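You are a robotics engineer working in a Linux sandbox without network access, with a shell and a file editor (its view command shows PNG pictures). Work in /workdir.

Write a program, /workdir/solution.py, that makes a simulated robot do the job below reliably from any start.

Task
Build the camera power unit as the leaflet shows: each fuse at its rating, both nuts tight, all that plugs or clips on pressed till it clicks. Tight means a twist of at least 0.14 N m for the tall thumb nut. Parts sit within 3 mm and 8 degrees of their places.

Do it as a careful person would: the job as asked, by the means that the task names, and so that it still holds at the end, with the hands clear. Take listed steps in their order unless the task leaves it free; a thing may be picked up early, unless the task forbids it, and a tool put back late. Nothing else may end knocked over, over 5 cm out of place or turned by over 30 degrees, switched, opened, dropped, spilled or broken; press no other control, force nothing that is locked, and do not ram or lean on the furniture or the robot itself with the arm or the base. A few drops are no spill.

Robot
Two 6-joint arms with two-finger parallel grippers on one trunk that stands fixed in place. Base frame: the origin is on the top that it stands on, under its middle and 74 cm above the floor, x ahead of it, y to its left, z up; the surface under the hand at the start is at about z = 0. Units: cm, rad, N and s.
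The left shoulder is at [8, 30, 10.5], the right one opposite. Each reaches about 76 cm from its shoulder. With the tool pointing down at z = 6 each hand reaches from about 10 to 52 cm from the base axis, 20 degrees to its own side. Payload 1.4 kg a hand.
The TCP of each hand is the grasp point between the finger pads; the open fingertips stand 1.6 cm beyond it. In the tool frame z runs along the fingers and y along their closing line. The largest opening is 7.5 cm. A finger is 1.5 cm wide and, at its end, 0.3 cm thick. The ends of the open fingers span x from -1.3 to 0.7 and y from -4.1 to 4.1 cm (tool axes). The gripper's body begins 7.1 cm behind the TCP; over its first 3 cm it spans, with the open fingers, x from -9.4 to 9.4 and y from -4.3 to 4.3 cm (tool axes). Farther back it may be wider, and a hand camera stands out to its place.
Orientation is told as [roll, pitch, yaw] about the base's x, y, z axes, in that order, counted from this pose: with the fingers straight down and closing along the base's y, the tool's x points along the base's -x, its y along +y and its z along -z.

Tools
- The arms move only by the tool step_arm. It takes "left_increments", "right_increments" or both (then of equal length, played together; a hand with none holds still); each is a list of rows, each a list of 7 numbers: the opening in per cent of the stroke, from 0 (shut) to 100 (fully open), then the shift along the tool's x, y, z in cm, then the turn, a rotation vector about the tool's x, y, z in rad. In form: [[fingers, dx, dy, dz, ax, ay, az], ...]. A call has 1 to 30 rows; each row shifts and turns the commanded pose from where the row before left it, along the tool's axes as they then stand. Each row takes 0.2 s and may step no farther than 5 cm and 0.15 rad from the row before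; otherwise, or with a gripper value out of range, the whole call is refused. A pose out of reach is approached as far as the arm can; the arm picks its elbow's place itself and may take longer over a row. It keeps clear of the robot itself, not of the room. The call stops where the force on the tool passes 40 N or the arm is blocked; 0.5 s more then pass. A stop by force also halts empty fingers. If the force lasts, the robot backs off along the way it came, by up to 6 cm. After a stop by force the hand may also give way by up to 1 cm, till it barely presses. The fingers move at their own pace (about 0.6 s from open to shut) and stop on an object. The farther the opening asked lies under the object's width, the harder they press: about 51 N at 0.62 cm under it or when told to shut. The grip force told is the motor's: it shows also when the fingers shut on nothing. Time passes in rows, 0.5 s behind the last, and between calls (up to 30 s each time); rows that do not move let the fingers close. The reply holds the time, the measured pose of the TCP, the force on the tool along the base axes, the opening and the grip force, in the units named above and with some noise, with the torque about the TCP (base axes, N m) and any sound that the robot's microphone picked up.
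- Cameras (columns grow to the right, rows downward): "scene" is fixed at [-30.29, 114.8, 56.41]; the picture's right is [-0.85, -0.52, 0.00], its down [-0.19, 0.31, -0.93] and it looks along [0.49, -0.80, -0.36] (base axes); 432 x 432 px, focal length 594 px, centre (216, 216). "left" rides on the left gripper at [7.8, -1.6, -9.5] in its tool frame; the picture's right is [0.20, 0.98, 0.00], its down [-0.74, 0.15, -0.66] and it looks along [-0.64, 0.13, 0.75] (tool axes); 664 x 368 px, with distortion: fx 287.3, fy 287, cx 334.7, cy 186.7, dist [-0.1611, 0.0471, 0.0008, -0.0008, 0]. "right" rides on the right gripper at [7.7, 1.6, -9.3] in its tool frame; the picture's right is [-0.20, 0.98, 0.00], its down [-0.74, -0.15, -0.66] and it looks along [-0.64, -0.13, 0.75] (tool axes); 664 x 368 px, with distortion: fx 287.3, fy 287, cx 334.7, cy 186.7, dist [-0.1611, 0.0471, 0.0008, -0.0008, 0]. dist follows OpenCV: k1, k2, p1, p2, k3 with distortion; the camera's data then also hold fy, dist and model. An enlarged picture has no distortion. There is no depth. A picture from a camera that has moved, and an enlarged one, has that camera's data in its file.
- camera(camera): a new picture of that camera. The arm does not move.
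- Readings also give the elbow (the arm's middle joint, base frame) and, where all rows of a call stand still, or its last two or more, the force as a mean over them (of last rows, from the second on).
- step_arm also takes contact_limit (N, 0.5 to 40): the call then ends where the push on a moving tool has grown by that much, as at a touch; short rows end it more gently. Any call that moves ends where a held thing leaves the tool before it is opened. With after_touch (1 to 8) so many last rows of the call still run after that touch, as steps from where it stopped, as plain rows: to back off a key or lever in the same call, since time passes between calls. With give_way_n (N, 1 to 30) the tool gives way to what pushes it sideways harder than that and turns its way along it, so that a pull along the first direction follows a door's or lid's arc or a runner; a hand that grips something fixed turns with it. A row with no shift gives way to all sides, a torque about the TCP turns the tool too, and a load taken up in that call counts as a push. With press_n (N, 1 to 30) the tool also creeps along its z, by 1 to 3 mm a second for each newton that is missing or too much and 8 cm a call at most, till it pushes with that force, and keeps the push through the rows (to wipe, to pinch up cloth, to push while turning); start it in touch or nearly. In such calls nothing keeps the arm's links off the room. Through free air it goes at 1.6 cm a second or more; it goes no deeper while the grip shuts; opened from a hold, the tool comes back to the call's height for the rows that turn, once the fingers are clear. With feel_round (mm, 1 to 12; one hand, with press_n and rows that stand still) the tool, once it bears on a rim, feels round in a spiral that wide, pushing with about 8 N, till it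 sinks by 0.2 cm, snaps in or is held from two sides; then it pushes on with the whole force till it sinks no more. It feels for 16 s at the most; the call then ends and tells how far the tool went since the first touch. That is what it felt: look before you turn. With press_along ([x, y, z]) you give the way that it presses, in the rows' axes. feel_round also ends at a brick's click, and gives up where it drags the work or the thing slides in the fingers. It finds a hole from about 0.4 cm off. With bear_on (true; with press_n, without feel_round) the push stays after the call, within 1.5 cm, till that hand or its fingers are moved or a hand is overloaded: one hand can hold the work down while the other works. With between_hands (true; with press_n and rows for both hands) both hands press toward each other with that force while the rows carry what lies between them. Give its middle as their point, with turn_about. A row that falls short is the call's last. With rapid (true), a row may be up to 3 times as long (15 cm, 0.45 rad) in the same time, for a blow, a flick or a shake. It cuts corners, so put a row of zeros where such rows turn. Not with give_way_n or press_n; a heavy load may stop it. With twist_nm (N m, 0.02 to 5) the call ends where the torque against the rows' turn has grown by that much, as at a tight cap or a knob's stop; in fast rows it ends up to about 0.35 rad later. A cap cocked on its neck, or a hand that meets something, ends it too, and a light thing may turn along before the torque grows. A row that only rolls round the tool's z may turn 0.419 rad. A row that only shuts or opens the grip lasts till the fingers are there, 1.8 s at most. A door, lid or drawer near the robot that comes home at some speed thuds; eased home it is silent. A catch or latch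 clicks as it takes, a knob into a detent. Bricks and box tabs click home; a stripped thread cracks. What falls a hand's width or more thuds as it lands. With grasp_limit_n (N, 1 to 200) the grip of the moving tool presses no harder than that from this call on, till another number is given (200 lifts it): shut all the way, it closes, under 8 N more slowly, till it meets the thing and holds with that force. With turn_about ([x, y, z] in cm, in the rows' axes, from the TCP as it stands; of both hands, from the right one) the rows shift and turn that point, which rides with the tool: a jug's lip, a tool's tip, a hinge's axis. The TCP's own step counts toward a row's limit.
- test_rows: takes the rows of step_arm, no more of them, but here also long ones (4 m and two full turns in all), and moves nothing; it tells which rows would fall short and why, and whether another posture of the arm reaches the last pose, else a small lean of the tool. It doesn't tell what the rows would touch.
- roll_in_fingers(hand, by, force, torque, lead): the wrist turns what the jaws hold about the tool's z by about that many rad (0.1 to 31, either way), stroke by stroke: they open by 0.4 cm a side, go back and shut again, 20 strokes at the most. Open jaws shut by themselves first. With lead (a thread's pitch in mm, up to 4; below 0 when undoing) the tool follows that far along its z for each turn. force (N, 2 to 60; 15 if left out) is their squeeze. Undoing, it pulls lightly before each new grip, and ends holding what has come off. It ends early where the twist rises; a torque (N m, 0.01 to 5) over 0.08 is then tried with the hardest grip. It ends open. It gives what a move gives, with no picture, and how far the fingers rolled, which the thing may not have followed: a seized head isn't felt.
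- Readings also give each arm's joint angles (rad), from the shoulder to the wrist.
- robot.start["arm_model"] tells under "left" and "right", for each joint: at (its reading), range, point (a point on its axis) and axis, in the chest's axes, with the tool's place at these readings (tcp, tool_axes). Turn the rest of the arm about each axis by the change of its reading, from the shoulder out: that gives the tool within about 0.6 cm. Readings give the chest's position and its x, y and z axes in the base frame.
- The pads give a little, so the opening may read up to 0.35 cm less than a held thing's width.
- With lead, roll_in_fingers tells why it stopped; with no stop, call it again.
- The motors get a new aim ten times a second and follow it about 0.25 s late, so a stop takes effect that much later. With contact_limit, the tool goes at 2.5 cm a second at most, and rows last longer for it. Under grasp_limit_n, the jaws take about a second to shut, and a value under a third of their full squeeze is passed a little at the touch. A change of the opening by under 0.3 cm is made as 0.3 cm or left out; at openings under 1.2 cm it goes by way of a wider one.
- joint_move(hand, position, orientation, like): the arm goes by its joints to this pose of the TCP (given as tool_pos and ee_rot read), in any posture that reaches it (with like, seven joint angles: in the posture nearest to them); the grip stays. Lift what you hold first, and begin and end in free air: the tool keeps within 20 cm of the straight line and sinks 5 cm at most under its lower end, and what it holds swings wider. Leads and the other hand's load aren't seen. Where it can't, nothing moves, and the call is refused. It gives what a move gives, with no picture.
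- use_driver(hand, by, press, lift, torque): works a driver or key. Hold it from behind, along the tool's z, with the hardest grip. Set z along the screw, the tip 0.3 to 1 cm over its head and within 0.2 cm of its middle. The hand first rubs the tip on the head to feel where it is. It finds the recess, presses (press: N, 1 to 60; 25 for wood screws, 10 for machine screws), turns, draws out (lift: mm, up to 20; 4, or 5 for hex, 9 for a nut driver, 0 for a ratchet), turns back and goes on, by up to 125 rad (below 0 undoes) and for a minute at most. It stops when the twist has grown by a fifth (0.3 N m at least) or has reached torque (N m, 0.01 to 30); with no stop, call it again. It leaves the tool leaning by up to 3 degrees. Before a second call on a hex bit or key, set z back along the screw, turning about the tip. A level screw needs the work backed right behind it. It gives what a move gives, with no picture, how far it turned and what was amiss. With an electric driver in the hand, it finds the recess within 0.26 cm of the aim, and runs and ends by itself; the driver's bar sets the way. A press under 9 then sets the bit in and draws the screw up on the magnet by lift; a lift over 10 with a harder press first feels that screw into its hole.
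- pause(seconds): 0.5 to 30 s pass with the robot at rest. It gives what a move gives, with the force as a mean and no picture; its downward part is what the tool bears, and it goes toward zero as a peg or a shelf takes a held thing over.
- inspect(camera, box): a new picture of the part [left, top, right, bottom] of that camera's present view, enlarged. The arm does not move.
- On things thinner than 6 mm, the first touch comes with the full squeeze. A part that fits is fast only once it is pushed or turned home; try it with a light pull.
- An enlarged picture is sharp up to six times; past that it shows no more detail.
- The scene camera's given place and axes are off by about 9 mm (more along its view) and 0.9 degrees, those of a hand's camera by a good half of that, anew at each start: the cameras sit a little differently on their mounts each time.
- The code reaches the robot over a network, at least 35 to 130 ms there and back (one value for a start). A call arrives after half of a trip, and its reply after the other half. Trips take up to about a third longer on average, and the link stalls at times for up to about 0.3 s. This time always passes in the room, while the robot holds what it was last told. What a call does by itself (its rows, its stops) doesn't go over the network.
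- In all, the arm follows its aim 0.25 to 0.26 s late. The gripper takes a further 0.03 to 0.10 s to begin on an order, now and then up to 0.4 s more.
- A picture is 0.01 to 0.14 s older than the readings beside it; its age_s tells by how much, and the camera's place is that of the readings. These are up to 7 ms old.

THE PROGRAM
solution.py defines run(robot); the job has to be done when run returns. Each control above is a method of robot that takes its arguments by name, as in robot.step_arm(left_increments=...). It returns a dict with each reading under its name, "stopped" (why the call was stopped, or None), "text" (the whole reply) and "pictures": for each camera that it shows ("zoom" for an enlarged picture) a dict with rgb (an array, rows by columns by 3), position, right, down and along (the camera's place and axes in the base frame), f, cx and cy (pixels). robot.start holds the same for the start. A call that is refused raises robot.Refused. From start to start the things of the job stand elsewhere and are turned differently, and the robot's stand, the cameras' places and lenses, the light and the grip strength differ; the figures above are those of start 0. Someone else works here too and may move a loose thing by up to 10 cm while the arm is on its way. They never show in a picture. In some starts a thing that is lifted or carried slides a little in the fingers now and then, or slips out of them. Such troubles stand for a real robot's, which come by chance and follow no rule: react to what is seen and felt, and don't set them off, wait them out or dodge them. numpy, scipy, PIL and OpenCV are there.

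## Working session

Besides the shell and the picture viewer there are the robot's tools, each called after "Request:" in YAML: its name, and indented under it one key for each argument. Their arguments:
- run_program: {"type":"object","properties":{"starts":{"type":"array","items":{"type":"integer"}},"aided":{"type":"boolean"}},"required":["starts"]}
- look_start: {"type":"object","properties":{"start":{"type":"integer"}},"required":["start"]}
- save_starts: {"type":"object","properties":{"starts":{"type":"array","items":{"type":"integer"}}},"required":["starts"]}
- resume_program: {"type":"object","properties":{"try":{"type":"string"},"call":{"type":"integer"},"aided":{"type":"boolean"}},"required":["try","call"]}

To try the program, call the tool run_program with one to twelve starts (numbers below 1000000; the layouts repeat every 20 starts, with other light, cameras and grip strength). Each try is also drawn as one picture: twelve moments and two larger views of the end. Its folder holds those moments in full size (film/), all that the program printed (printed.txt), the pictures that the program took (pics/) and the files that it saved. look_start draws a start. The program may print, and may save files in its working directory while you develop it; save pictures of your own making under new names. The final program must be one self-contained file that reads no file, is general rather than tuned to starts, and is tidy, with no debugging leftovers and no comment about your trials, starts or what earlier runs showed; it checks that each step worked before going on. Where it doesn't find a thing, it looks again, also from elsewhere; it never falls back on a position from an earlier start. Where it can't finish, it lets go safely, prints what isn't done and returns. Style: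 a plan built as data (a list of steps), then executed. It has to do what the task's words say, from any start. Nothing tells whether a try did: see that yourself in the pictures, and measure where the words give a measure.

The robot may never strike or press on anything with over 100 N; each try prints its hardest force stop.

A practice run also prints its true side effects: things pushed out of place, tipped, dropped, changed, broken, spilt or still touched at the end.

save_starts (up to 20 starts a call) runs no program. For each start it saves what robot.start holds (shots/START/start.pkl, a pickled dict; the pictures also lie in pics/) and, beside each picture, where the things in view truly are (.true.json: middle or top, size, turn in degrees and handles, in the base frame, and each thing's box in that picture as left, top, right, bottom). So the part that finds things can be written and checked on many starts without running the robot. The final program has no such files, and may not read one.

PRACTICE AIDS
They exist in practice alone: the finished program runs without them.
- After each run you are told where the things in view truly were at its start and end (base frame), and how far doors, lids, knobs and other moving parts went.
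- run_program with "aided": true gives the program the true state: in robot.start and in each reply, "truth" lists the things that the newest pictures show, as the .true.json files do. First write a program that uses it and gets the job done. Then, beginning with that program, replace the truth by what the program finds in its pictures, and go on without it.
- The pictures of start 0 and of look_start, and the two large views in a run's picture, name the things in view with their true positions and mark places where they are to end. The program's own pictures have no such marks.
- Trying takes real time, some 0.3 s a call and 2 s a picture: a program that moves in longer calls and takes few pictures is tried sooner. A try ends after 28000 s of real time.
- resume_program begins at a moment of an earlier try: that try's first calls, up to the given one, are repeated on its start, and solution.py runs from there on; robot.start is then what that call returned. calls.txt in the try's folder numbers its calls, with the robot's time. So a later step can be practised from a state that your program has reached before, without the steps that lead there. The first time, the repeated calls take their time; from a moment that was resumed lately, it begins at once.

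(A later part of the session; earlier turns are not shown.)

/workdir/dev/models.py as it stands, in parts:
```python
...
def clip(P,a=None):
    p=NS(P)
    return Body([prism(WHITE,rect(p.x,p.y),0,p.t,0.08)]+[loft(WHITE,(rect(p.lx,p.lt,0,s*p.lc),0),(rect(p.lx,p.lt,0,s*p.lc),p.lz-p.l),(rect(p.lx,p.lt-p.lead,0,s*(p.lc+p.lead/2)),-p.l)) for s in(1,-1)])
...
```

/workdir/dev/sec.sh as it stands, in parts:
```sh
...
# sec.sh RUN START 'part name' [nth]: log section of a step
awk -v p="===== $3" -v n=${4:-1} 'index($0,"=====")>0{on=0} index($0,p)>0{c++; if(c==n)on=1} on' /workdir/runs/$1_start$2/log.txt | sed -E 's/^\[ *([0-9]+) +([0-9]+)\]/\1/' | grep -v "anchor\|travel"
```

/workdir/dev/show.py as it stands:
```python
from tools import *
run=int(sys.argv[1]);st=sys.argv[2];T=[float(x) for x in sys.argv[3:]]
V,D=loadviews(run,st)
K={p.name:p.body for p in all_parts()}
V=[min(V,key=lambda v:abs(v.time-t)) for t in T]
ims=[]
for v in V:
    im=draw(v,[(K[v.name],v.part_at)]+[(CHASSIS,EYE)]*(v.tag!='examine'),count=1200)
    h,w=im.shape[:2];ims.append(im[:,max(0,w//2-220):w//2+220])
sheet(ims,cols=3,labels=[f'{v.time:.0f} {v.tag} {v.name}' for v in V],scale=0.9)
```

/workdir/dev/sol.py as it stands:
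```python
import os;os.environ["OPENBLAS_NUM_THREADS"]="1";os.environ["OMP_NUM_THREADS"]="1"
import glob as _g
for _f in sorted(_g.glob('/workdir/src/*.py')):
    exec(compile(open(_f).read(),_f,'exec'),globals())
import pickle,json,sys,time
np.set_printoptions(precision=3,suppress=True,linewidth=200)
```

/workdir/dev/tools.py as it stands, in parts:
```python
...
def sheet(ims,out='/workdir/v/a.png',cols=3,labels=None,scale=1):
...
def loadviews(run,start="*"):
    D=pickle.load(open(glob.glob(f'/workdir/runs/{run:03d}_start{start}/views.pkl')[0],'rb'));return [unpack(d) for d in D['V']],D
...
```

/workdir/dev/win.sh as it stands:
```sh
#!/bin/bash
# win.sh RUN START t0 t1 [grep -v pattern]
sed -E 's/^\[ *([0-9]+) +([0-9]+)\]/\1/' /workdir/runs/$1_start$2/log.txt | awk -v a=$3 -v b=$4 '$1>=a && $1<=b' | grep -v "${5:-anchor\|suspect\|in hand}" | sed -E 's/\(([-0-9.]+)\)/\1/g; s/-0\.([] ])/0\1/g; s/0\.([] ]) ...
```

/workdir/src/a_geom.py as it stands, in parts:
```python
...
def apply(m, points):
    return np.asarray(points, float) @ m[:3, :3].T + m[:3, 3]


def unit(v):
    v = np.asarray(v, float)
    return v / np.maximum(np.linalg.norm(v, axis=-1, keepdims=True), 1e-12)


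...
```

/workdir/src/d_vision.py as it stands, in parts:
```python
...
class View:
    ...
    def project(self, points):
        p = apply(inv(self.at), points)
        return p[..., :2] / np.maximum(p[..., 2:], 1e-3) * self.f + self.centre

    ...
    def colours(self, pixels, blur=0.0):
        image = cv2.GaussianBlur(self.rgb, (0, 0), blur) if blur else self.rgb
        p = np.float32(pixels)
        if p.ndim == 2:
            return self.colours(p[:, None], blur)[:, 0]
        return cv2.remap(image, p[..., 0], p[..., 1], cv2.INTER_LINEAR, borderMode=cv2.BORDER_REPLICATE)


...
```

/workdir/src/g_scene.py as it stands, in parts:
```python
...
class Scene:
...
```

```bash
cd /workdir/dev; for s in 245 246 247 232; do echo "== $s"; W=130 ./win.sh 028 $s 0 9999 'anchor\|suspect\|TRIAL\|line up\|survey\|fingers\|bear \|ENV\|stock\|examine\|OFF' | awk '/=====/{p=1} p' | grep -v "in hand" | tail -22; done; grep "in hand" ../runs/028_start245/log.txt | awk '{print $(NF-12>0?1:1)}' >/dev/null; for s in 245 246 247 232; do grep "in hand" ../runs/028_start$s/log.txt | sed -E 's/.*fuse ([0-9.]+) .*/\1/' | cut -c1-4 | tr '\n' ' ' | sed 's/0\./\./g' | cut -c1-400; echo; done
```

```text
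== 245
445 pushed 20 .05 [-.06 .03 .66] [-.01 -.01 .01] [-.4, -.6, 21.3]
448 pushed 20 .04 [-.06 .03 .65] [-.01 0 .02] [-1.1, -3.4, 21.6]
451 stands at [-.03 .43 .52 .02 -.01 .01] miss .31 sight [-.02 .36 .93] rest .5
452 PRINT 3 A fuse: it does not go in
458 said left left hand out of reach, approached as far as the arm can: row 23 (row 23: the arm would meet the robot's body; short
459 said left left hand out of reach, approached as far as the arm can: row 1 (row 1: the arm would meet the robot's body; short b
460 said left left hand out of reach, approached as far as the arm can: row 1 (row 1: the arm would meet the robot's body; short b
460 said left left hand out of reach, approached as far as the arm can: row 1 (row 1: the arm would meet the robot's body; short b
460 FAILED 3 A fuse limit
461 said left left hand out of reach, approached as far as the arm can: row 1 (row 1: the arm would meet the robot's body; short b
462 said left left hand out of reach, approached as far as the arm can: row 1 (row 1: the arm would meet the robot's body; short b
463 said left left hand out of reach, approached as far as the arm can: row 1 (row 1: the arm would meet the robot's body; short b
464 said left left hand out of reach, approached as far as the arm can: row 1 (row 1: the arm would meet the robot's body; short b
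464 said left left hand out of reach, approached as far as the arm can: row 1 (row 1: the arm would meet the robot's body; short b
465 said left left hand out of reach, approached as far as the arm can: row 1 (row 1: the arm would meet the robot's body; short b
466 said left left hand out of reach, approached as far as the arm can: row 1 (row 1: the arm would meet the robot's body; short b
467 said left left hand out of reach, approached as far as the arm can: row 1 (row 1: the arm would meet the robot's body; short b
468 said left left hand out of reach, approached as far as the arm can: row 1 (row 1: the arm would meet the robot's body; short b
468 said left left hand out of reach, approached as far as the arm can: row 1 (row 1: the arm would meet the robot's body; short b
469 said left left hand out of reach, approached as far as the arm can: row 1 (row 1: the arm would meet the robot's body; short b
470 said left left hand out of reach, approached as far as the arm can: row 1 (row 1: the arm would meet the robot's body; short b
474 DONE cpu 65 MB 410
== 246
268 plan 10 A fuse False
268 with handover inf 0
268 shove 10 A fuse [-19. .05 .28] .09 [-.75 4.23 0] right
284 sight 10 A fuse .42 509 [-.02 -.07 -.14] [.01 0 0]
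293 shoved [ .2 -.5 .05 .01 .01 .01] [-.6, -2.9, 1.0]
304 plan 10 A fuse False
304 with handover 8.82 2
313 sight 10 A fuse .41 458 [ .04 -.1 -.13] [ .03 -.05 .01]
318 at part [ .07 .03 .14 0 0 0] [.4, -1.6, 2.3]
319 gripped 1.79 1.92 53.2
332 sight 10 A fuse .28 434 [-.03 -.02 -.08] [ .03 .03 -.04]
339 at part [ .1 -.09 .01 .01 0 0] over
340 gripped 1.79 1.87 53.2
543 stands at [ .16 0 .68 0 0 0] miss .15 sight [-.92 .07 .38] rest .5
552 stands at [.14 .02 .68 0 .01 0] miss .15 sight [-.92 .07 .38] rest .5
562 stands at [ .12 -.16 .59 0 .02 0] miss .16 sight [-.91 .08 .4] rest .5
572 stands at [ .07 -.07 .72 0 -.01 0] miss .18 sight [-.9 .07 .42] rest .5
583 stands at [.11 .1 .68 0 0 0] miss .17 sight [-.91 .07 .4] rest .5
594 stands at [ .15 .11 .61 0 0 0] miss .15 sight [-.91 .07 .41] rest .5
596 PRINT 10 A fuse: it does not go in
596 FAILED 10 A fuse limit
602 DONE cpu 98 MB 570
== 247
154 with handover 6.91 2
161 sight 3 A fuse .46 543 [ .03 -.02 -.08] [ 0 -.01 0]
166 at part [0 .04 .23 0 0 0] [-3.5, .3, -.2]
167 gripped 1.81 1.87 54.3
178 sight 3 A fuse .42 597 [ 0 -.04 .04] [-.03 -.03 .02]
178 left at [ 0 .01 -.06 .01 .04 .01] seated False
178 plan 3 A fuse (4.61, [('r', True, .15, .99)])
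190 sight 3 A fuse .66 329 [ .08 -.09 .02] [-.01 -.01 0]
194 at part [-.07 .09 .04 0 0 0] [-5.0, -3.1, .2]
195 gripped 1.81 1.87 53.6
254 stuck
262 stands at [-.24 -.13 .55 0 0 0] miss .27 sight [-.16 -.03 .99] rest .5
272 stands at [-.23 -.21 .61 0 .01 0] miss .31 sight [-.16 -.03 .99] rest .5
281 stands at [-.23 0 .49 0 .01 0] miss .21 sight [-.16 -.02 .99] rest .5
291 stands at [-.21 -.15 .66 .01 .01 0] miss .27 sight [-.16 -.04 .99] rest .5
300 stands at [-.22 .03 .56 .01 .01 0] miss .21 sight [-.17 -.04 .99] rest .5
310 stands at [-.3 .04 .6 .01 .01 0] miss .3 sight [-.17 -.04 .99] rest .5
311 PRINT 3 A fuse: it does not go in
384 vacated relay [ -5.03 -19.17 1.99]
747 PRINT 3 A fuse: the 3 A fuse was not found
777 FAILED 3 A fuse limit
853 DONE cpu 136 MB 500
== 232
187 with handover 7.37 2
195 sight 5 A fuse .55 437 [ .05 -.02 -.03] [-.03 .01 .03]
201 at part [-.09 -.06 -.6 .01 0 0] [.6, -.3, 10.2]
202 gripped .0 1.87 38.5
204 PRINT 5 A fuse: the grip missed it
205 shove 5 A fuse [ .49 29.75 1.2] .14 [ 5.22 -.92 0] left
209 sight 5 A fuse .49 320 [ .04 -.02 -.1] [-.03 0 -.01]
218 shoved [ .11 .8 .14 -.03 .01 0] [-2.7, -.6, .4]
221 plan 5 A fuse (4.63, [('l', True, .99, -.12)])
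231 sight 5 A fuse .42 467 [ .04 .03 -.12] [-.06 .02 0]
235 at part [-.06 -.08 .09 0 0 0] [-.4, -1.6, 3.7]
236 gripped 1.8 1.87 50.9
427 stands at [ .17 -.01 .69 -.01 -.04 .01] miss .12 sight [-1. -.04 .04] rest .5
439 stands at [ .17 .06 .72 -.01 -.04 0] miss .16 sight [-1. -.04 .05] rest .5
449 stands at [ .15 -.33 .64 -.02 -.01 .01] miss .34 sight [-1. -.04 .06] rest .5
461 stands at [ .14 -.04 .7 -.01 0 .01] miss .13 sight [-1. -.05 .07] rest .5
470 stands at [ .16 -.12 .66 -.01 -.03 0] miss .16 sight [-1. -.05 .06] rest .5
480 stands at [ .11 -.27 .63 -.01 0 0] miss .28 sight [-1. -.05 .07] rest .5
482 PRINT 5 A fuse: it does not go in
516 sight 5 A fuse .42 364 [-.07 .04 -.64] [-.09 .07 -.09]
516 left at [ .08 .02 -.04 .09 -.11 .01] seated False
516 FAILED 5 A fuse limit
.26 .38 .48 .43 .42 .42 .41 .39 .37 .36 .38 .39 .37 .38 .38 .37 .35 .34 .35 .31 .35 .33 .3 .34 .37 .32 .31 .24 .29 .29 .36 .34 .38 .39 .36 .35 .39 .4 .36 .42 .4 .39 .4 .4 .45 .43 .43 .45 .41 .43 .4 .4 .4 .41 .28 .24 .39 .29 .4 .41 .39 .42 .43 .29 .42 .36 .3 .4 .46 .39 .44 .39 .39 .36 .43 .35 .26 .25 .25 .41 .36 .4 .42 .4 .4 .42 .28 .4 .28 .37 .3 .39 

.19 .3 .33 .38 .39 .25 .34 .31 .33 .22 .21 .26 .35 .21 .23 .32 .39 .42 .25 .25 .3 .38 .4 .39 .26 .29 .37 .38 .4 .36 .28 .27 .44 .43 .42 .42 .22 .24 .4 .31 .39 .28 .22 .21 .34 .32 .21 .22 .41 .23 .31 .36 .19 .22 .4 .25 .37 .32 .2 .22 .38 .36 .38 .4 .26 .44 .39 .39 .32 .39 .38 .37 .4 .24 .36 .4 .4 .42 .29 .44 .44 .25 .33 .27 .42 .27 .4 .37 .26 

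.21 .21 .45 .47 .52 .51 .51 .5 .47 .47 .49 .49 .5 .49 .48 .53 .5 .53 .53 .46 .47 .55 .55 .57 .58 .55 .55 .55 .56 .57 .56 .54 .56 .56 .55 .56 .53 .56 .56 .56 .57 .56 .57 .58 .58 .58 .54 .56 .58 .57 .59 .4 .45 .49 .5 .48 .51 .48 .5 .51 .5 .5 .52 .5 .5 .5 .5 .49 .39 .5 .49 

.52 .41 .34 .31 .33 .3 .21 .4 .29 .34 .3 .3 .26 .32 .31 .33 .31 .25 .3 .37 .33 .35 .35 .35 .34 .4 .35 .36 .36 .35 .2 .33 .35 .37 .34 .35 .29 .39 .34 .32 .31 .16 .38 .34 .35 .32 .25 .39 .34 .38 .33 .25 .26 .37 .35 .34 .34 .3 .31 .4 .36 .35 .32 .39 .39 .36 .33 .36 .38 .35 .36 .33 .29 .39 .35 .32 .41 .38 .34 .31 .3 .37 .32 .34 .35 .31 .56 .5 .5 .49 
```

```bash
cd /workdir; cat src/i_look.py; sed -n 70,92p src/c_bench.py
```

```text
# ======================================================================== getting to know the scene


def all_parts():
    """The things of the job, those first that are the hardest to mistake."""
    kinds = [("fuse guard", GUARD), ("battery", BATTERY), ("relay", RELAY), *[("terminal block", TERMINAL)] * 4,
             *[("thumb nut", NUT)] * 2, ("supply module", MODULE), ("tamper contact", TAMPER), ("buzzer", BUZZER),
             *[(f"{amps} A fuse", FUSES[amps]) for amps in (3, 10, 5)], ("battery clip", CLIP), ("2 A fuse", FUSES[2])]
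    return [Part(name, kind) for name, kind in kinds]


class Lookout:
    """The two arms as the eyes of the job."""

    def __init__(self, robot):
        self.robot, self.scene = robot, Scene(all_parts())
        self.arms = left, right = Arm(robot, self.scene, "left"), Arm(robot, self.scene, "right")
        left.other, right.other = right, left

    def get_bearings(self):
        for arm in self.arms:
            self.find_chassis(arm)
        for arm in self.arms:
            self.make_room(arm)
            self.tour(arm, np.array([(-4, 3, PCB_TOP), (3, -3, PCB_TOP)]), 3, 3)
            if not any(arm.find_fingers() for _ in range(3)):
                raise Trouble(f"the {arm.side} fingers were not seen")
        base = nudged(self.arms[0].linkage.foot, self.arms[0].linkage.errors[:6]) @ inv(self.arms[0].foot)
        self.scene.scenery.append((TRUNK, base))
        self.scene.fixed.add(TRUNK, base)
        self.scene.reliefs.clear()

    def find_chassis(self, arm):
        """From postures that are safe wherever it stands."""
        inward = -np.sign(arm.foot[1, 3])
        turns = np.array([rot((x, y, z)) for x in (-0.1, 0, 0.1) for y in (-0.1, 0, 0.1) for z in (-0.15, 0, 0.15)])
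        for x, y, yaw in ((23, 16, 0.7), (20, 15, 0.4), (26, 17, 1.0), (19, 18, 0.8)):
            goal = backward(inv(arm.foot) @ pose(tool_turn(0, -0.1, inward * yaw), (x, -inward * y, 17)))
            if not arm.follow(forward(np.linspace(backward(arm.aim), goal, 12)[1:])[0]):
                continue
            view = arm.look()
            guess = guesses([Clues(view, CHASSIS, CHASSIS.middle, 11, [])], CHASSIS, turns, CHASSIS.middle, 11, Relief([]))[0][1]
            off = view.on_level(view.project(apply(guess, CHASSIS.middle)), CHASSIS.middle[2]) - CHASSIS.middle
            arm.expose(view.moved(shift(-off)))
            sight = turn_onto(Z, unit(view.eye))
            starts = [EYE, EYE, EYE, *[shift(-off) @ guess] * 2]
            found = max((fit([view], BENCH, at, spread_of(at, (0.45, 0.45, 1.3), 0.05, CHASSIS.middle, sight), [(TABLE, EYE)], 500)
                         for at in starts), key=lambda f: f.support)
            note("chassis", arm.side, off, round(found.support, 2), step_between(EYE, found.at))
            if found.support > 0.27:
                arm.linkage.foot = shift(-off) @ arm.linkage.foot
                arm.linkage.learn(view.q, view.moved(inv(found.at)).at, found.spread)
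                return
        raise Trouble("the chassis was not found")

    @staticmethod
    def make_room(arm):
        """Park the other arm, high up and swung outward."""
        other = arm.other
        parked = np.array([0.45 * np.sign(other.foot[1, 3]), -0.25, 1.25, 1.35, 0, 0])
        if other.stride(other.q, parked) > 3:
            other.travel(parked)

    @staticmethod
    def tour(arm, targets, times, most, near=20, far=29):
        """Views from a few postures, in which each target shows so many times."""
        q, cameras, shown = arm.vantages(targets, near, far)
        wanted, fresh, views = np.full(len(targets), float(times)), np.ones(len(q)), []
        for _ in range(most):
            gain = shown @ wanted ** 2 / len(targets) * fresh
            if len(q) == 0 or gain.max() < 0.01:
                break
            best = np.argmax(gain / (150 + arm.stride(q, arm.q)))
            fresh *= np.clip(np.linalg.norm(cameras[:, :3, 3] - cameras[best, :3, 3], axis=1) / 12, 0, 1)
            try:
                arm.travel(q[best])
            except Trouble:
                continue
            view = arm.look()
            if arm.anchor(view) or len(arm.linkage.sightings) > 3:
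                wanted = np.maximum(wanted - shown[best], 0)
                views.append(view)
        return views

    def survey(self, around=None):
        """Views of the room round a place, or of all the room that parts may lie in."""
        targets = np.array([(x, y, 0.0) for x in range(-24, 19, 3) for y in range(-45, 46, 3)])
        targets[:, 2] = self.scene.bare.height(targets)
        targets = targets[self.scene.fixed.height(targets, 5) < 4]
        if around is None:
            shares = [(arm, targets[targets[:, 1] * arm.foot[1, 3] >= 0], 8) for arm in self.arms[::-1]]
        else:
            shares = [(self.by_nearness(around)[0], targets[np.argsort(np.linalg.norm(targets - around, axis=1))[:45]], 4)]
        views = []
        for arm, targets, most in shares:
            self.make_room(arm)
            views += self.tour(arm, targets, 2, most)
        return views

    def take_stock(self):
        """Find all parts, so that the arms can keep clear of them."""
        views = self.survey()
        note("survey", len(views), views)
        for part in self.scene.parts:
            merit, at = (self.scene.suspects(part, views, 4) or [(0, None)])[0]
            part.at, part.doubted = at if merit > 0.7 * LIKELY else None, merit < CLEAR
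            note("stock", part.name, round(merit, 2), None if at is None else apply(at, part.body.middle))
        for view in views:
            self.scene.watch(view, view.own)
        self.clear_up_doubts()
        self.scene.unknown = 0.0

    def clear_up_doubts(self):
        """Find out where the parts are that may not be where they were thought to be."""
        for part in self.scene.parts:
            if part.doubted:
                with contextlib.suppress(Trouble):
                    self.locate(part, 2)
                part.doubted = False

    def by_nearness(self, place):
        return sorted(self.arms, key=lambda arm: norm(arm.linkage.foot[:3, 3] - place))

    def close_ups(self, place, radius, faces=lambda: [Z]):
        """Enlarged views of a place, each from another side, and if possible onto one of the faces."""
        for arm in self.by_nearness(place):
            top = place + Z * max(self.scene.relief().height(place) - place[2], 0)
            self.make_room(arm)
            q, cameras, shown = arm.vantages(top[None], 12 + radius, 19 + radius, 5000)
            q, sides = q[shown[:, 0]], unit(cameras[shown[:, 0], :3, 3] - place)
            novelty = 1 - 0.5 * np.abs(sides[:, 2] - 0.8)
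            for _ in range(min(len(q), 6)):
                facing = np.clip((sides @ np.transpose(faces())).max(1), 0.15, 0.6)
                best = np.argmax(novelty * facing / (100 + arm.stride(q, arm.q)))
                novelty *= np.clip(np.linalg.norm(sides - sides[best], axis=1), 0, 1)
                try:
                    arm.travel(q[best])
                except Trouble:
                    continue
                arm.anchor(arm.look())
                yield arm.look(place, radius)

    def examine(self, part, guess):
        """Look from close by whether a part lies about there, and how. True if it does."""
        scene, kind, body = self.scene, part.kind, part.body
        part.at, part.doubted, place, reach = guess, True, apply(guess, body.middle), 0.4 + 0.25 * body.radius
        views, ranking, votes, marked = [], [(0, guess)], [], kind.telltale is not None

        def telltales():
            return [(ranking[0][1] @ turn)[:3, :3] @ kind.telltale for turn in (EYE, kind.twin)] if marked else [Z]

        def side(a, b):
            """1 if two poses are the same, -1 if they are twins."""
            return int(scene.same(kind, a, b, 1, 0.5)) - int(marked and scene.same(kind, a @ kind.twin, b, 1, 0.5))

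        for view in itertools.islice(self.close_ups(place, body.radius + reach, telltales), 4):
            views.append(view)
            found = scene.recognise(part, [view], place, reach, [guess])
            rivals = [at for _, at in distinct(found[:3] + ranking[:3], kind.alike, 4)]
            ranking = distinct([scene.weigh(part, at, views) for at in rivals + [rivals[0] @ kind.twin] * marked], kind.alike, 4)
            merit, best = ranking[0]
            lead = merit - max([m for m, at in ranking if not side(best, at)], default=0)
            if marked:
                votes.append((best, scene.contest(part, best, view)))
            vote = sum(side(best, at) * v for at, v in votes) + 0.5 * sum(merit - m for m, at in ranking if side(best, at) < 0)
            note("examine", part.name, [round(m, 2) for m, _ in found[:3]], [round(m, 2) for m, _ in ranking], round(lead, 2), round(vote, 2))
            keep(view, part, best, "examine")
            if merit < 0.6 * SURE and len(views) > 1 or merit > SURE and lead * len(views) > 0.12 and abs(vote) >= 0.3 * marked:
                break
        part.sure = ranking[0][0] > 0.9 * SURE
        part.at = scene.settled(part, best @ kind.twin if vote < 0 else best, views[-1].eye) if part.sure else None
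        part.last_seen, part.doubted = place, False
        scene.mistaken += [] if part.sure else [(kind, place)]
        return part.sure

    def read_ratings(self):
        """The rating that is printed beside each fuse holder."""
        evidence = np.zeros((len(ROW_Y), len(FUSES)))
        orders = np.array(list(itertools.permutations(range(len(FUSES)))))
        for view in self.close_ups(np.array([LABEL_X, np.mean(ROW_Y), PCB_TOP]), 6.5):
            matches = np.array([label_matches(view, y, FUSES) for y in ROW_Y])
            evidence += matches * (matches.max(1, keepdims=True) > 0.8)
            totals = evidence[np.arange(len(ROW_Y)), orders].sum(1)
            note("ratings", matches.ravel(), np.diff(np.sort(totals))[-1])
            if np.diff(np.sort(totals))[-1] > 0.08:
                return [list(FUSES)[i] for i in orders[totals.argmax()]]
        raise Trouble("the ratings on the circuit board could not be read")

    def locate(self, part, searches=6):
        """Make sure where and how a part lies; if it is lost, look for it near by and all over, in turn."""
        if part.sure or part.at is not None and self.examine(part, part.at):
            return
        unknown, self.scene.unknown = self.scene.unknown, max(self.scene.unknown, min(1 + part.body.radius, 7))
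        try:
            for search in range(searches):
                views = self.survey(None if search % 2 else part.last_seen)
                if any(merit > 0.6 * LIKELY and self.examine(part, at) for merit, at in self.scene.suspects(part, views, 5)[:3]):
                    return
        finally:
            self.scene.unknown = unknown
            self.scene.mistaken = [(kind, place) for kind, place in self.scene.mistaken if kind is not part.kind]
        raise Trouble(f"the {part.name} was not found")


def finger_pieces(gap, sections=FINGER):
    def level(side, z, back, front, inner, outer_back, outer_front):
        return np.c_[[front, back, back, front], side * (gap / 2 + np.array([inner, inner, outer_back, outer_front]))], z

    return [loft(DARK, level(side, *a), level(side, *b)) for side in (1, -1) for a, b in zip(sections, sections[1:])]


@functools.lru_cache(None)
def hand(gap, with_camera=True):
    return Body(finger_pieces(gap) + PALM + (CAMERA_MOUNT if with_camera else []))


PALM_POINTS = Body(PALM + CAMERA_MOUNT).outline(1.5)
FINGER_POINTS = np.vstack([Body(finger_pieces(2.0, FINGER[:2])).outline(0.45), Body(finger_pieces(2.0, FINGER[1:])).outline(1.0)])
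HAND_HULL = Body(finger_pieces(4.0) + PALM + CAMERA_MOUNT).outline(5.0)
HAND_OUTLINE = np.r_[np.flatnonzero(FINGER_POINTS[:, 2] > -1.2), np.arange(0, len(FINGER_POINTS) + len(PALM_POINTS), 3)]
HAND_LEVELS = np.r_[np.digitize(-FINGER_POINTS[:, 2], [-0.3, 1.3, 3]) + 1, np.full(len(PALM_POINTS), 5)]


def hand_points(gap):
    return np.vstack([FINGER_POINTS + np.sign(FINGER_POINTS[:, 1:2]) * Y * (gap / 2 - 1), PALM_POINTS])
```

```bash
cd /workdir/dev; W=140 ./win.sh 028 246 534 553 'suspect\|anchor'; W=140 ./win.sh 028 247 240 263 'suspect\|anchor\|in hand'; W=200 ./win.sh 028 245 452 458 'suspect'; W=140 ./win.sh 028 246 596 610 'suspect';  W=140 ./win.sh 028 247 311 330 'suspect'; rm -f ../v/*.png; python3 show.py 28 246 345 541 543; cp ../v/a.png ../v/1.png; python3 show.py 28 247 205 260 262;  cp ../v/a.png ../v/2.png;  python3 show.py 28 232 250 425 427; cp ../v/a.png ../v/3.png; python3 -c "
import cv2,numpy as np
cv2.imwrite('../v/a.png',np.vstack([cv2.imread(f'../v/{i}.png') for i in (1,2,3)]))"
```

```text
536 in hand 10 A fuse .38 329 [-.01 0 0] [ 0 -.02 0] gap 1.79
536 line up .51 [ 0 .02 -.03] [ .02 .07 -.13 -.01 -.01 0]
538 in hand 10 A fuse .36 329 [0 0 0] [0 -.01 0] gap 1.79
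538 line up .49 [.03 .07 .04] [ .06 .09 .02 0 -.01 .01]
539 in hand 10 A fuse .38 328 [0 0 0] [0 -.01 0] gap 1.79
539 line up .49 [ .07 -.01 -.1] [ .12 -.01 -.06 0 0 0]
541 in hand 10 A fuse .4 327 [ 0 0 0] [0 0 0] gap 1.79
541 line up .5 [-.09 .06 .12] [-.05 .09 .13 0 0 0]
543 bear .21 0 .0 -> [ .11 .01 .62 0 0 0] [-.6, .7, 3.8]
543 in hand 10 A fuse .26 326 [0 0 0] [0 0 0] gap 1.79
543 stands at [ .16 0 .68 0 0 0] miss .15 sight [-.92 .07 .38] rest .5
546 in hand 10 A fuse .44 327 [0 0 0] [0 0 0] gap 1.79
546 line up .57 [ .02 -.13 .13] [ .07 -.1 .11 0 -.01 .01]
548 in hand 10 A fuse .39 328 [0 0 0] [0 0 0] gap 1.79
548 line up .49 [ .13 .04 -.12] [ .18 .03 -.09 0 0 0]
550 in hand 10 A fuse .39 327 [ 0 0 0] [0 0 0] gap 1.79
550 line up .49 [-.04 -.07 .06] [ 0 -.03 .07 0 0 0]
552 bear .15 0 .0 -> [ .1 .02 .6 0 -.01 0] [-6.2, -8.3, 1.8]
552 in hand 10 A fuse .32 291 [ 0 0 0] [0 .02 0] gap 1.79
552 stands at [.14 .02 .68 0 .01 0] miss .15 sight [-.92 .07 .38] rest .5
240 line up .34 [ .15 0 -.15] [-.01 -.1 -.09 0 0 0]
242 line up .32 [-.03 .08 -.1] [-.26 .03 -.06 .01 0 0]
243 line up .32 [-.19 .04 .14] [-.35 -.05 .18 0 .01 0]
253 TRIAL 2 0 [.14 .06] [-.49 -.1 1.11] [-.11 -.08 .47] [-.29 -.08 .47] [-.33 .12 .44 -.02 -.08 .5]
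254 stuck
256 OFF hand [ .35 -.01 -.03] tilt 9
256 line up .2 [ .27 -.05 .06] [ .05 -.09 .11 -.01 -.01 0]
258 OFF hand [ .4 0 -.1] tilt 9
258 line up .2 [.18 .1 .05] [ .02 -.1 .07 0 0 .01]
259 line up .33 [-.18 .05 -.04] [-.26 -.04 -.05 -.01 0 -.01]
261 line up .35 [-.09 -.21 -.03] [-.25 -.33 .04 -.01 -.01 .01]
262 bear .12 0 .0 -> [ .11 -.17 .53 0 0 0] [1.3, 8.4, 1.6]
262 stands at [-.24 -.13 .55 0 0 0] miss .27 sight [-.16 -.03 .99] rest .5
452 PRINT 3 A fuse: it does not go in
458 said left left hand out of reach, approached as far as the arm can: row 23 (row 23: the arm would meet the robot's body; short by .5 cm and .035 rad)
596 PRINT 10 A fuse: it does not go in
596 FAILED 10 A fuse limit
602 DONE cpu 98 MB 570
311 PRINT 3 A fuse: it does not go in
318 anchor right .49 477 [ .08 -.04 .15 0 0 0]
318 in hand 3 A fuse .4 206 [ .11 0 .16] [-.01 .2 .01] gap 1.81
318 OFF hand [ .14 .03 -.33] tilt 96
326 anchor right .46 280 [ .14 .04 .08 0 0 0]
326 in hand 3 A fuse .45 208 [ .01 -.01 0] [ .02 0 -.02] gap 1.81
326 OFF hand [-.02 .11 -.33] tilt 108
```

View /workdir/v/a.png

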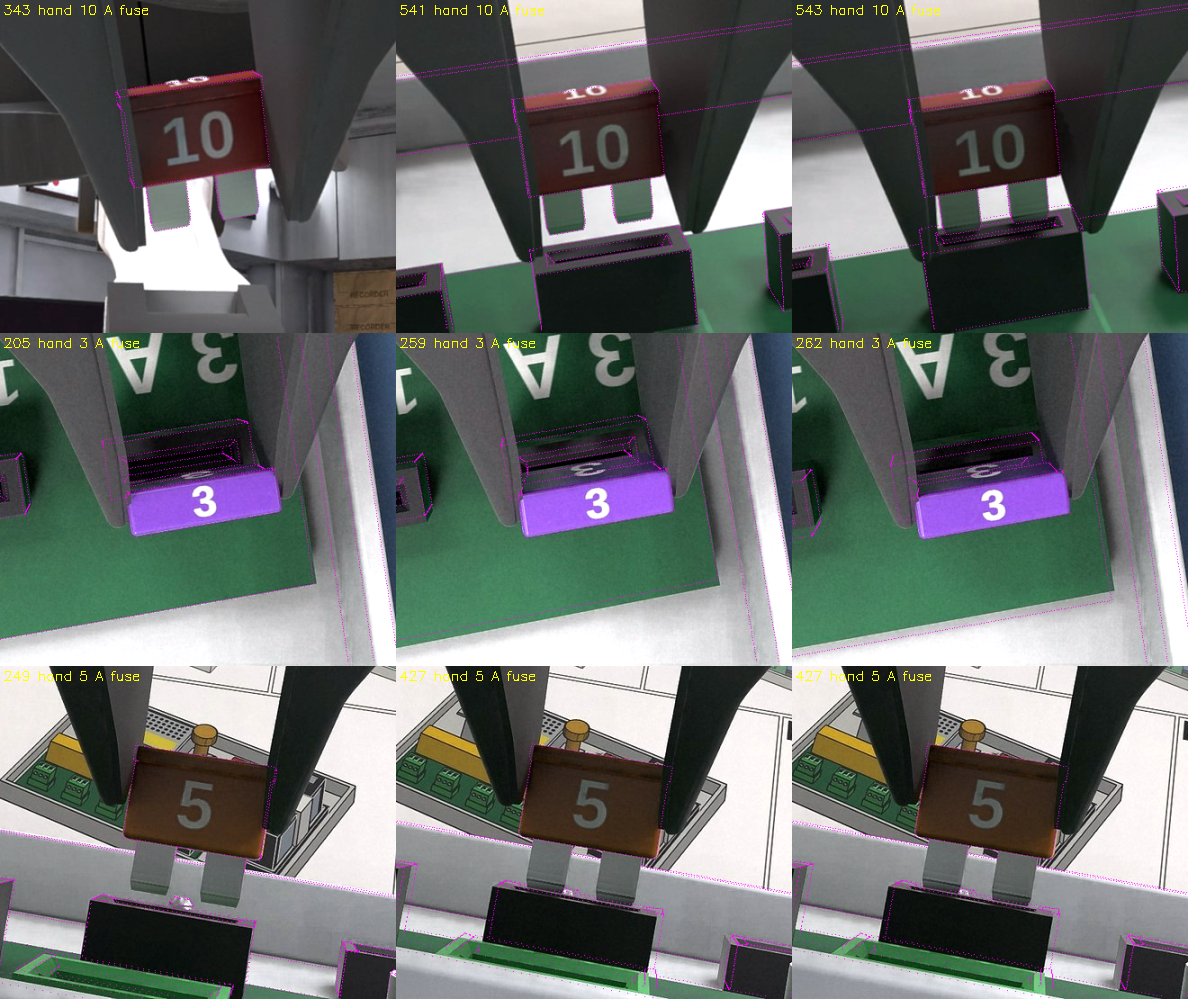

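```bash
cd /workdir/dev; W=140 ./win.sh 028 247 326 400 'suspect\|anchor' | head -20;  W=140 ./win.sh 028 232 186 205 'suspect'; rm -f ../v/*.png; python3 show.py 28 247 318 326 335; cp ../v/a.png ../v/1.png; python3 show.py 28 232 186 195 209;  cp ../v/a.png ../v/2.png; python3 -c "
import cv2,numpy as np
cv2.imwrite('../v/a.png',np.vstack([cv2.imread(f'../v/{i}.png') for i in (1,2)]))"
```

```text
326 in hand 3 A fuse .45 208 [ .01 -.01 0] [ .02 0 -.02] gap 1.81
326 OFF hand [-.02 .11 -.33] tilt 108
332 in hand 3 A fuse .49 210 [-.05 0 -.01] [0 -.04 .01] gap 1.81
332 OFF hand [-.08 .16 -.29] tilt 109
337 in hand 3 A fuse .5 140 [ .02 0 -.01] [0 .02 .01] gap 1.81
370 examine 3 A fuse [.33, -.16, -.18] [.36, .33, -.24] .03 .0
370 OFF examine [ -1.09 78.05 -29.89] tilt 96
375 examine 3 A fuse [.42, .4, .25] [.25, .25, .21] .0 .0
375 OFF examine [ -1. 77.45 -30.41] tilt 96
384 vacated relay [ -5.03 -19.17 1.99]
187 anchor left .51 683 [ .05 -.03 .05 0 0 0]
187 examine 5 A fuse [1.77, 1.39, 1.32] [1.63, 1.1, .96] .53 .0
187 plan 5 A fuse (7.37, [('l', False, .72, .72), ('l', True, .99, -.12)])
187 with handover 7.37 2
195 anchor left .59 1053 [ .04 -.02 -.03 0 0 0]
195 sight 5 A fuse .55 437 [ .05 -.02 -.03] [-.03 .01 .03]
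201 at part [-.09 -.06 -.6 .01 0 0] [.6, -.3, 10.2]
202 gripped .0 1.87 38.5
204 PRINT 5 A fuse: the grip missed it
205 anchor left .67 906 [ .07 -.04 -.08 0 0 0]
205 examine 5 A fuse [2.01, 1.35, 1.32] [1.9, 1.08, .87] .82 .0
205 shove 5 A fuse [ .49 29.75 1.2] .14 [ 5.22 -.92 0] left
```

View /workdir/v/a.png

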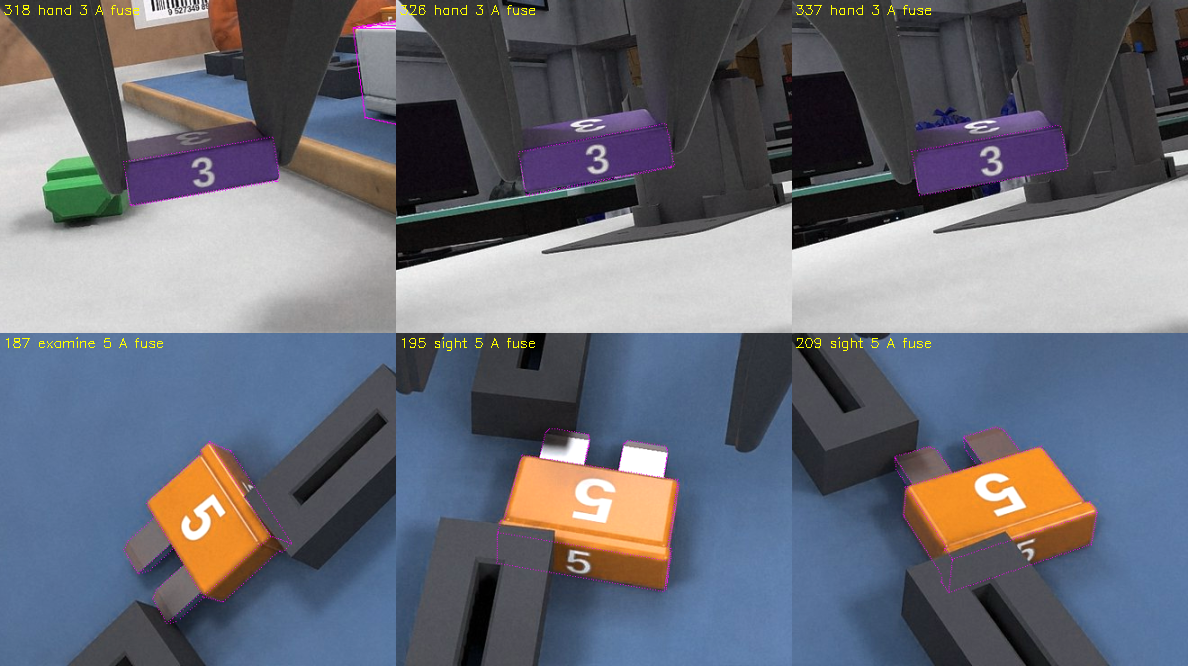

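```bash
cd /workdir/dev; rm -f ../v/*.png; cat > x_th.py <<'E'
from tools import *
ims=[];L=[]
for run,st in [(28,222),(28,243),(28,251),(28,254),(26,222),(26,223),(26,231),(26,232),(23,200),(23,201),(23,209),(23,218)]:
    try: V,D=loadviews(run,st)
    except Exception: continue
    V=[v for v in V if v.name=='terminal block' and unit(v.eye-v.part_at[:3,3])@-v.part_at[:3,0]>0.55]
    seen=[]
    for v in V:
        if any(abs(v.time-t)<60 for t in seen) or len(seen)>=2: continue
        seen.append(v.time)
        ys=np.arange(1.0,-1.0,-.0125);zs=np.arange(1.7,-0.2,-.0125)
        P=np.stack([np.full((len(zs),len(ys)),-.62),*np.meshgrid(ys,zs)],-1)
        im=np.clip(v.colours(v.project(apply(v.part_at,P)))*.9,0,255).astype('u1').copy()
        for z in(0.65,0.86): im[int((1.7-z)/.0125),::3]=(255,0,255)
        ims.append(im);L.append(f'{st} {v.tag}')
sheet(ims,cols=7,labels=L,scale=1)
E
python3 x_th.py
```

```text
(no output)
```

View /workdir/v/a.png

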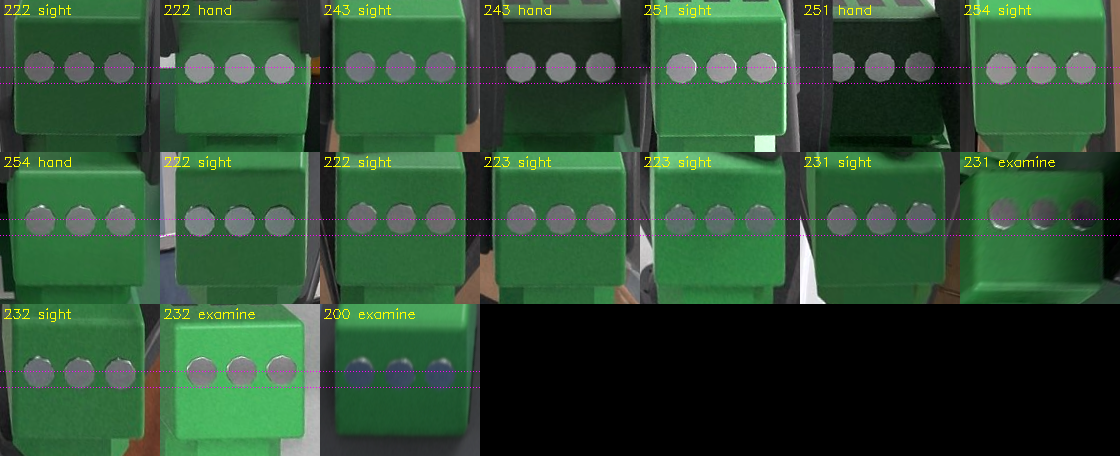

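```bash
cd /workdir; cp -r src src_bak10
cat dev/ed.py; grep -n "GROUND\|BENCH" src/*.py | cut -c1-170; cat dev/b_plan.py dev/hs.sh; cat src/a_geom.py | grep -n "^def \|^[A-Z]"; sed -n 1,54p src/e_arm.py | grep -n "^def \|^[A-Z]\|\"\"\""
```

```text
def _p(p):
    if not p.endswith(('.py','.md','.sh')): p+='.py'
    return '/workdir/'+(p if '/' in p else 'src/'+p)
def sub(p,*pairs):
    p=_p(p);s=open(p).read()
    for a,b in zip(pairs[::2],pairs[1::2]):
        assert s.count(a)==1,(p,a,s.count(a))
        s=s.replace(a,b)
    open(p,'w').write(s)
def span(p,a,b,new):
    """replace from a up to (not including) b"""
    p=_p(p);s=open(p).read()
    assert s.count(a)==1,(p,a,s.count(a))
    i=s.index(a);j=s.index(b,i+1) if b else len(s)
    open(p,'w').write(s[:i]+new+s[j:])
src/c_bench.py:49:CHASSIS, BENCH = Body(chassis_pieces()), Body(chassis_pieces() + board_pieces())
src/f_move.py:297:        _, normal, colour, which = cast([(BENCH, EYE), (TABLE, EYE), (SCENERY, EYE), *self.scene.solids(), *view.own, *self.carried()],
src/f_move.py:311:        tries = [fit([view], BENCH, EYE, spread * share, around, 500) for share in (1, 0.3)]
src/f_move.py:327:        found = max((fit([view], BENCH, EYE, spread * share, around) for share in (1, 0.1)), key=lambda f: f.support)
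src/g_scene.py:3:GROUND = [(BENCH, EYE), (TABLE, EYE)]
src/g_scene.py:24:        self.bare, self.fixed = Relief([(BENCH, EYE)]), Relief([(BENCH, EYE), (SCENERY, EYE)])
src/g_scene.py:56:        clues = [Clues(view, body, place, reach, GROUND + self.solids(part)) for view in views]
src/g_scene.py:71:        merits, around = [], GROUND + self.solids(part)
src/g_scene.py:86:        pixels, others = grid.reshape(-1, 2), GROUND + self.solids(part) + view.own
src/g_scene.py:98:        shown = cast(GROUND + self.solids(part) + view.own, view.eye, unit(sight))[0] > np.linalg.norm(sight, axis=1)
src/g_scene.py:113:            _, normal, paint, which = cast([(part.body, part.at), *GROUND, *self.scenery, *self.solids(part), *others], view.eye, rays)
src/g_scene.py:114:            _, up, bare, ground = cast(GROUND, view.eye, rays)
src/g_scene.py:160:        reach, normal, colour, which = cast(GROUND + self.scenery + view.own, view.eye, rays)
src/g_scene.py:171:        return np.clip(np.maximum(BENCH.low - places, places - BENCH.high)[..., :2].max(-1) / 10, 0, 1)
src/g_scene.py:205:            reach = cast(self.scenery + view.own + [(BENCH, EYE)], view.eye, unit(ball - view.eye))[0]
src/i_look.py:47:            found = max((fit([view], BENCH, at, spread_of(at, (0.45, 0.45, 1.3), 0.05, CHASSIS.middle, sight), [(TABLE, EYE)], 500)
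src/j_hands.py:95:        around, spread = GROUND + self.scene.solids(part), spread_of(at, along, about, part.body.middle, axes)
src/j_hands.py:116:        at, around = arm.tool @ hold.at, GROUND + self.scene.solids()
src/j_hands.py:250:        found = fit([view], BENCH, EYE, spread, [(TABLE, EYE), *self.scene.solids(), *arm.carried()])
"""Offline benchmark of the planner against stock/S.pkl"""
from b_det import *
def setup(st):
    w,V,D=world(RUNS[st],st,False)
    for p,r in zip(w.scene.parts,pickle.load(open(f'stock/{st}.pkl','rb'))): p.at=r[2]
    return w
import b_det,sol
sol.note=print
def bench(st):
    w=setup(st);sc=w.scene;t=time.time();out=[]
    for name,seat in SEATS:
        p=[p for p in sc.parts if p.name==name and not p.seated][0]
        if p.at is not None:
            h=plan_holds(w.arms,p,shift(seat))
            if h: out.append(''.join((x.arm.side[0].upper() if (x.goal@inv(x.at))[2,:3]@TO_CAMERA<0.25 and x.sunk else x.arm.side[0]) +'^'*(not np.allclose(x.falls,EYE)) if x.sunk is not None else '>' for x in h))
            else:
                try: a,tool,way=plan_shove(w.arms,p);s=way.round(1)
                except Trouble: s='NONE'
                out.append(f'[{name} {p.middle.round(1)} up {p.at[2,:3].round(1)} shove {s}]')
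        else: out.append('?')
        p.at,p.seated=shift(seat),True
    sys.stderr.write(' '.join(map(str,(st,round(time.time()-t),*out)))+'\n')
if __name__=='__main__':
  for st in map(int,sys.argv[1:]): bench(st)
  import resource;sys.stderr.write(f'rss {resource.getrusage(0).ru_maxrss//1024} MB\n')
grep -B1 -h "with handover" o1 o2 | grep -v "^--" | sed -E 's/np.float64//g; s/, \[\(.*//' | paste - - | cut -c1-70 | awk '{printf "%s; ", $0}' | sed 's/plan //g; s/with handover/H/g; s/\t/ /g; s/ \+/ /g; s/[()]//g; s/terminal block/T/g; s/ A fuse/A/g; s/ contact//g; s/fuse guard/G/g; s/ 2;/;/g' | cut -c1-2500
16:EYE = np.eye(4)
17:X, Y, Z = np.eye(3)
18:TOOL_DOWN = np.diag([-1.0, 1.0, -1.0])
19:GOLDEN = math.pi * (3 - math.sqrt(5))
20:RANDOM = np.random.default_rng(1)
23:def pose(turn=None, at=(0, 0, 0)):
31:def shift(*at):
35:def rot(vector):
39:def rotvec(turn):
47:def spin(vector):
51:def inv(m):
55:def apply(m, points):
59:def unit(v):
64:def norm(v):
68:def nudged(m, step):
73:def step_between(a, b):
78:def tool_turn(roll, pitch, yaw):
82:def turn_onto(a, b):
90:def angle(a, b):
94:def adjoint(m):
102:def poses(turns, places):
108:def carried(many, points):
114:def small_steps(m):
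120:def between(a, b, count):
126:def spiral(count):
3:SHOULDER, UPPER_ARM, FOREARM, FOREARM_BEND, WRIST, HAND, HAND_OFFSET = 2.0, 26.4, 25.224, 0.2402, 7.4, 16.62, 4.4
4:STROKE = 7.5
8:    """A step did not go as it should."""
11:def forward(q):
12:    """Tool poses for joint angles, from the middle of the shoulder; also a point and the axis of each joint."""
30:def backward(tools):
31:    """Joint angles for tool poses; an arm that is too short for one is stretched out straight."""
51:def camera_pose(picture):
```

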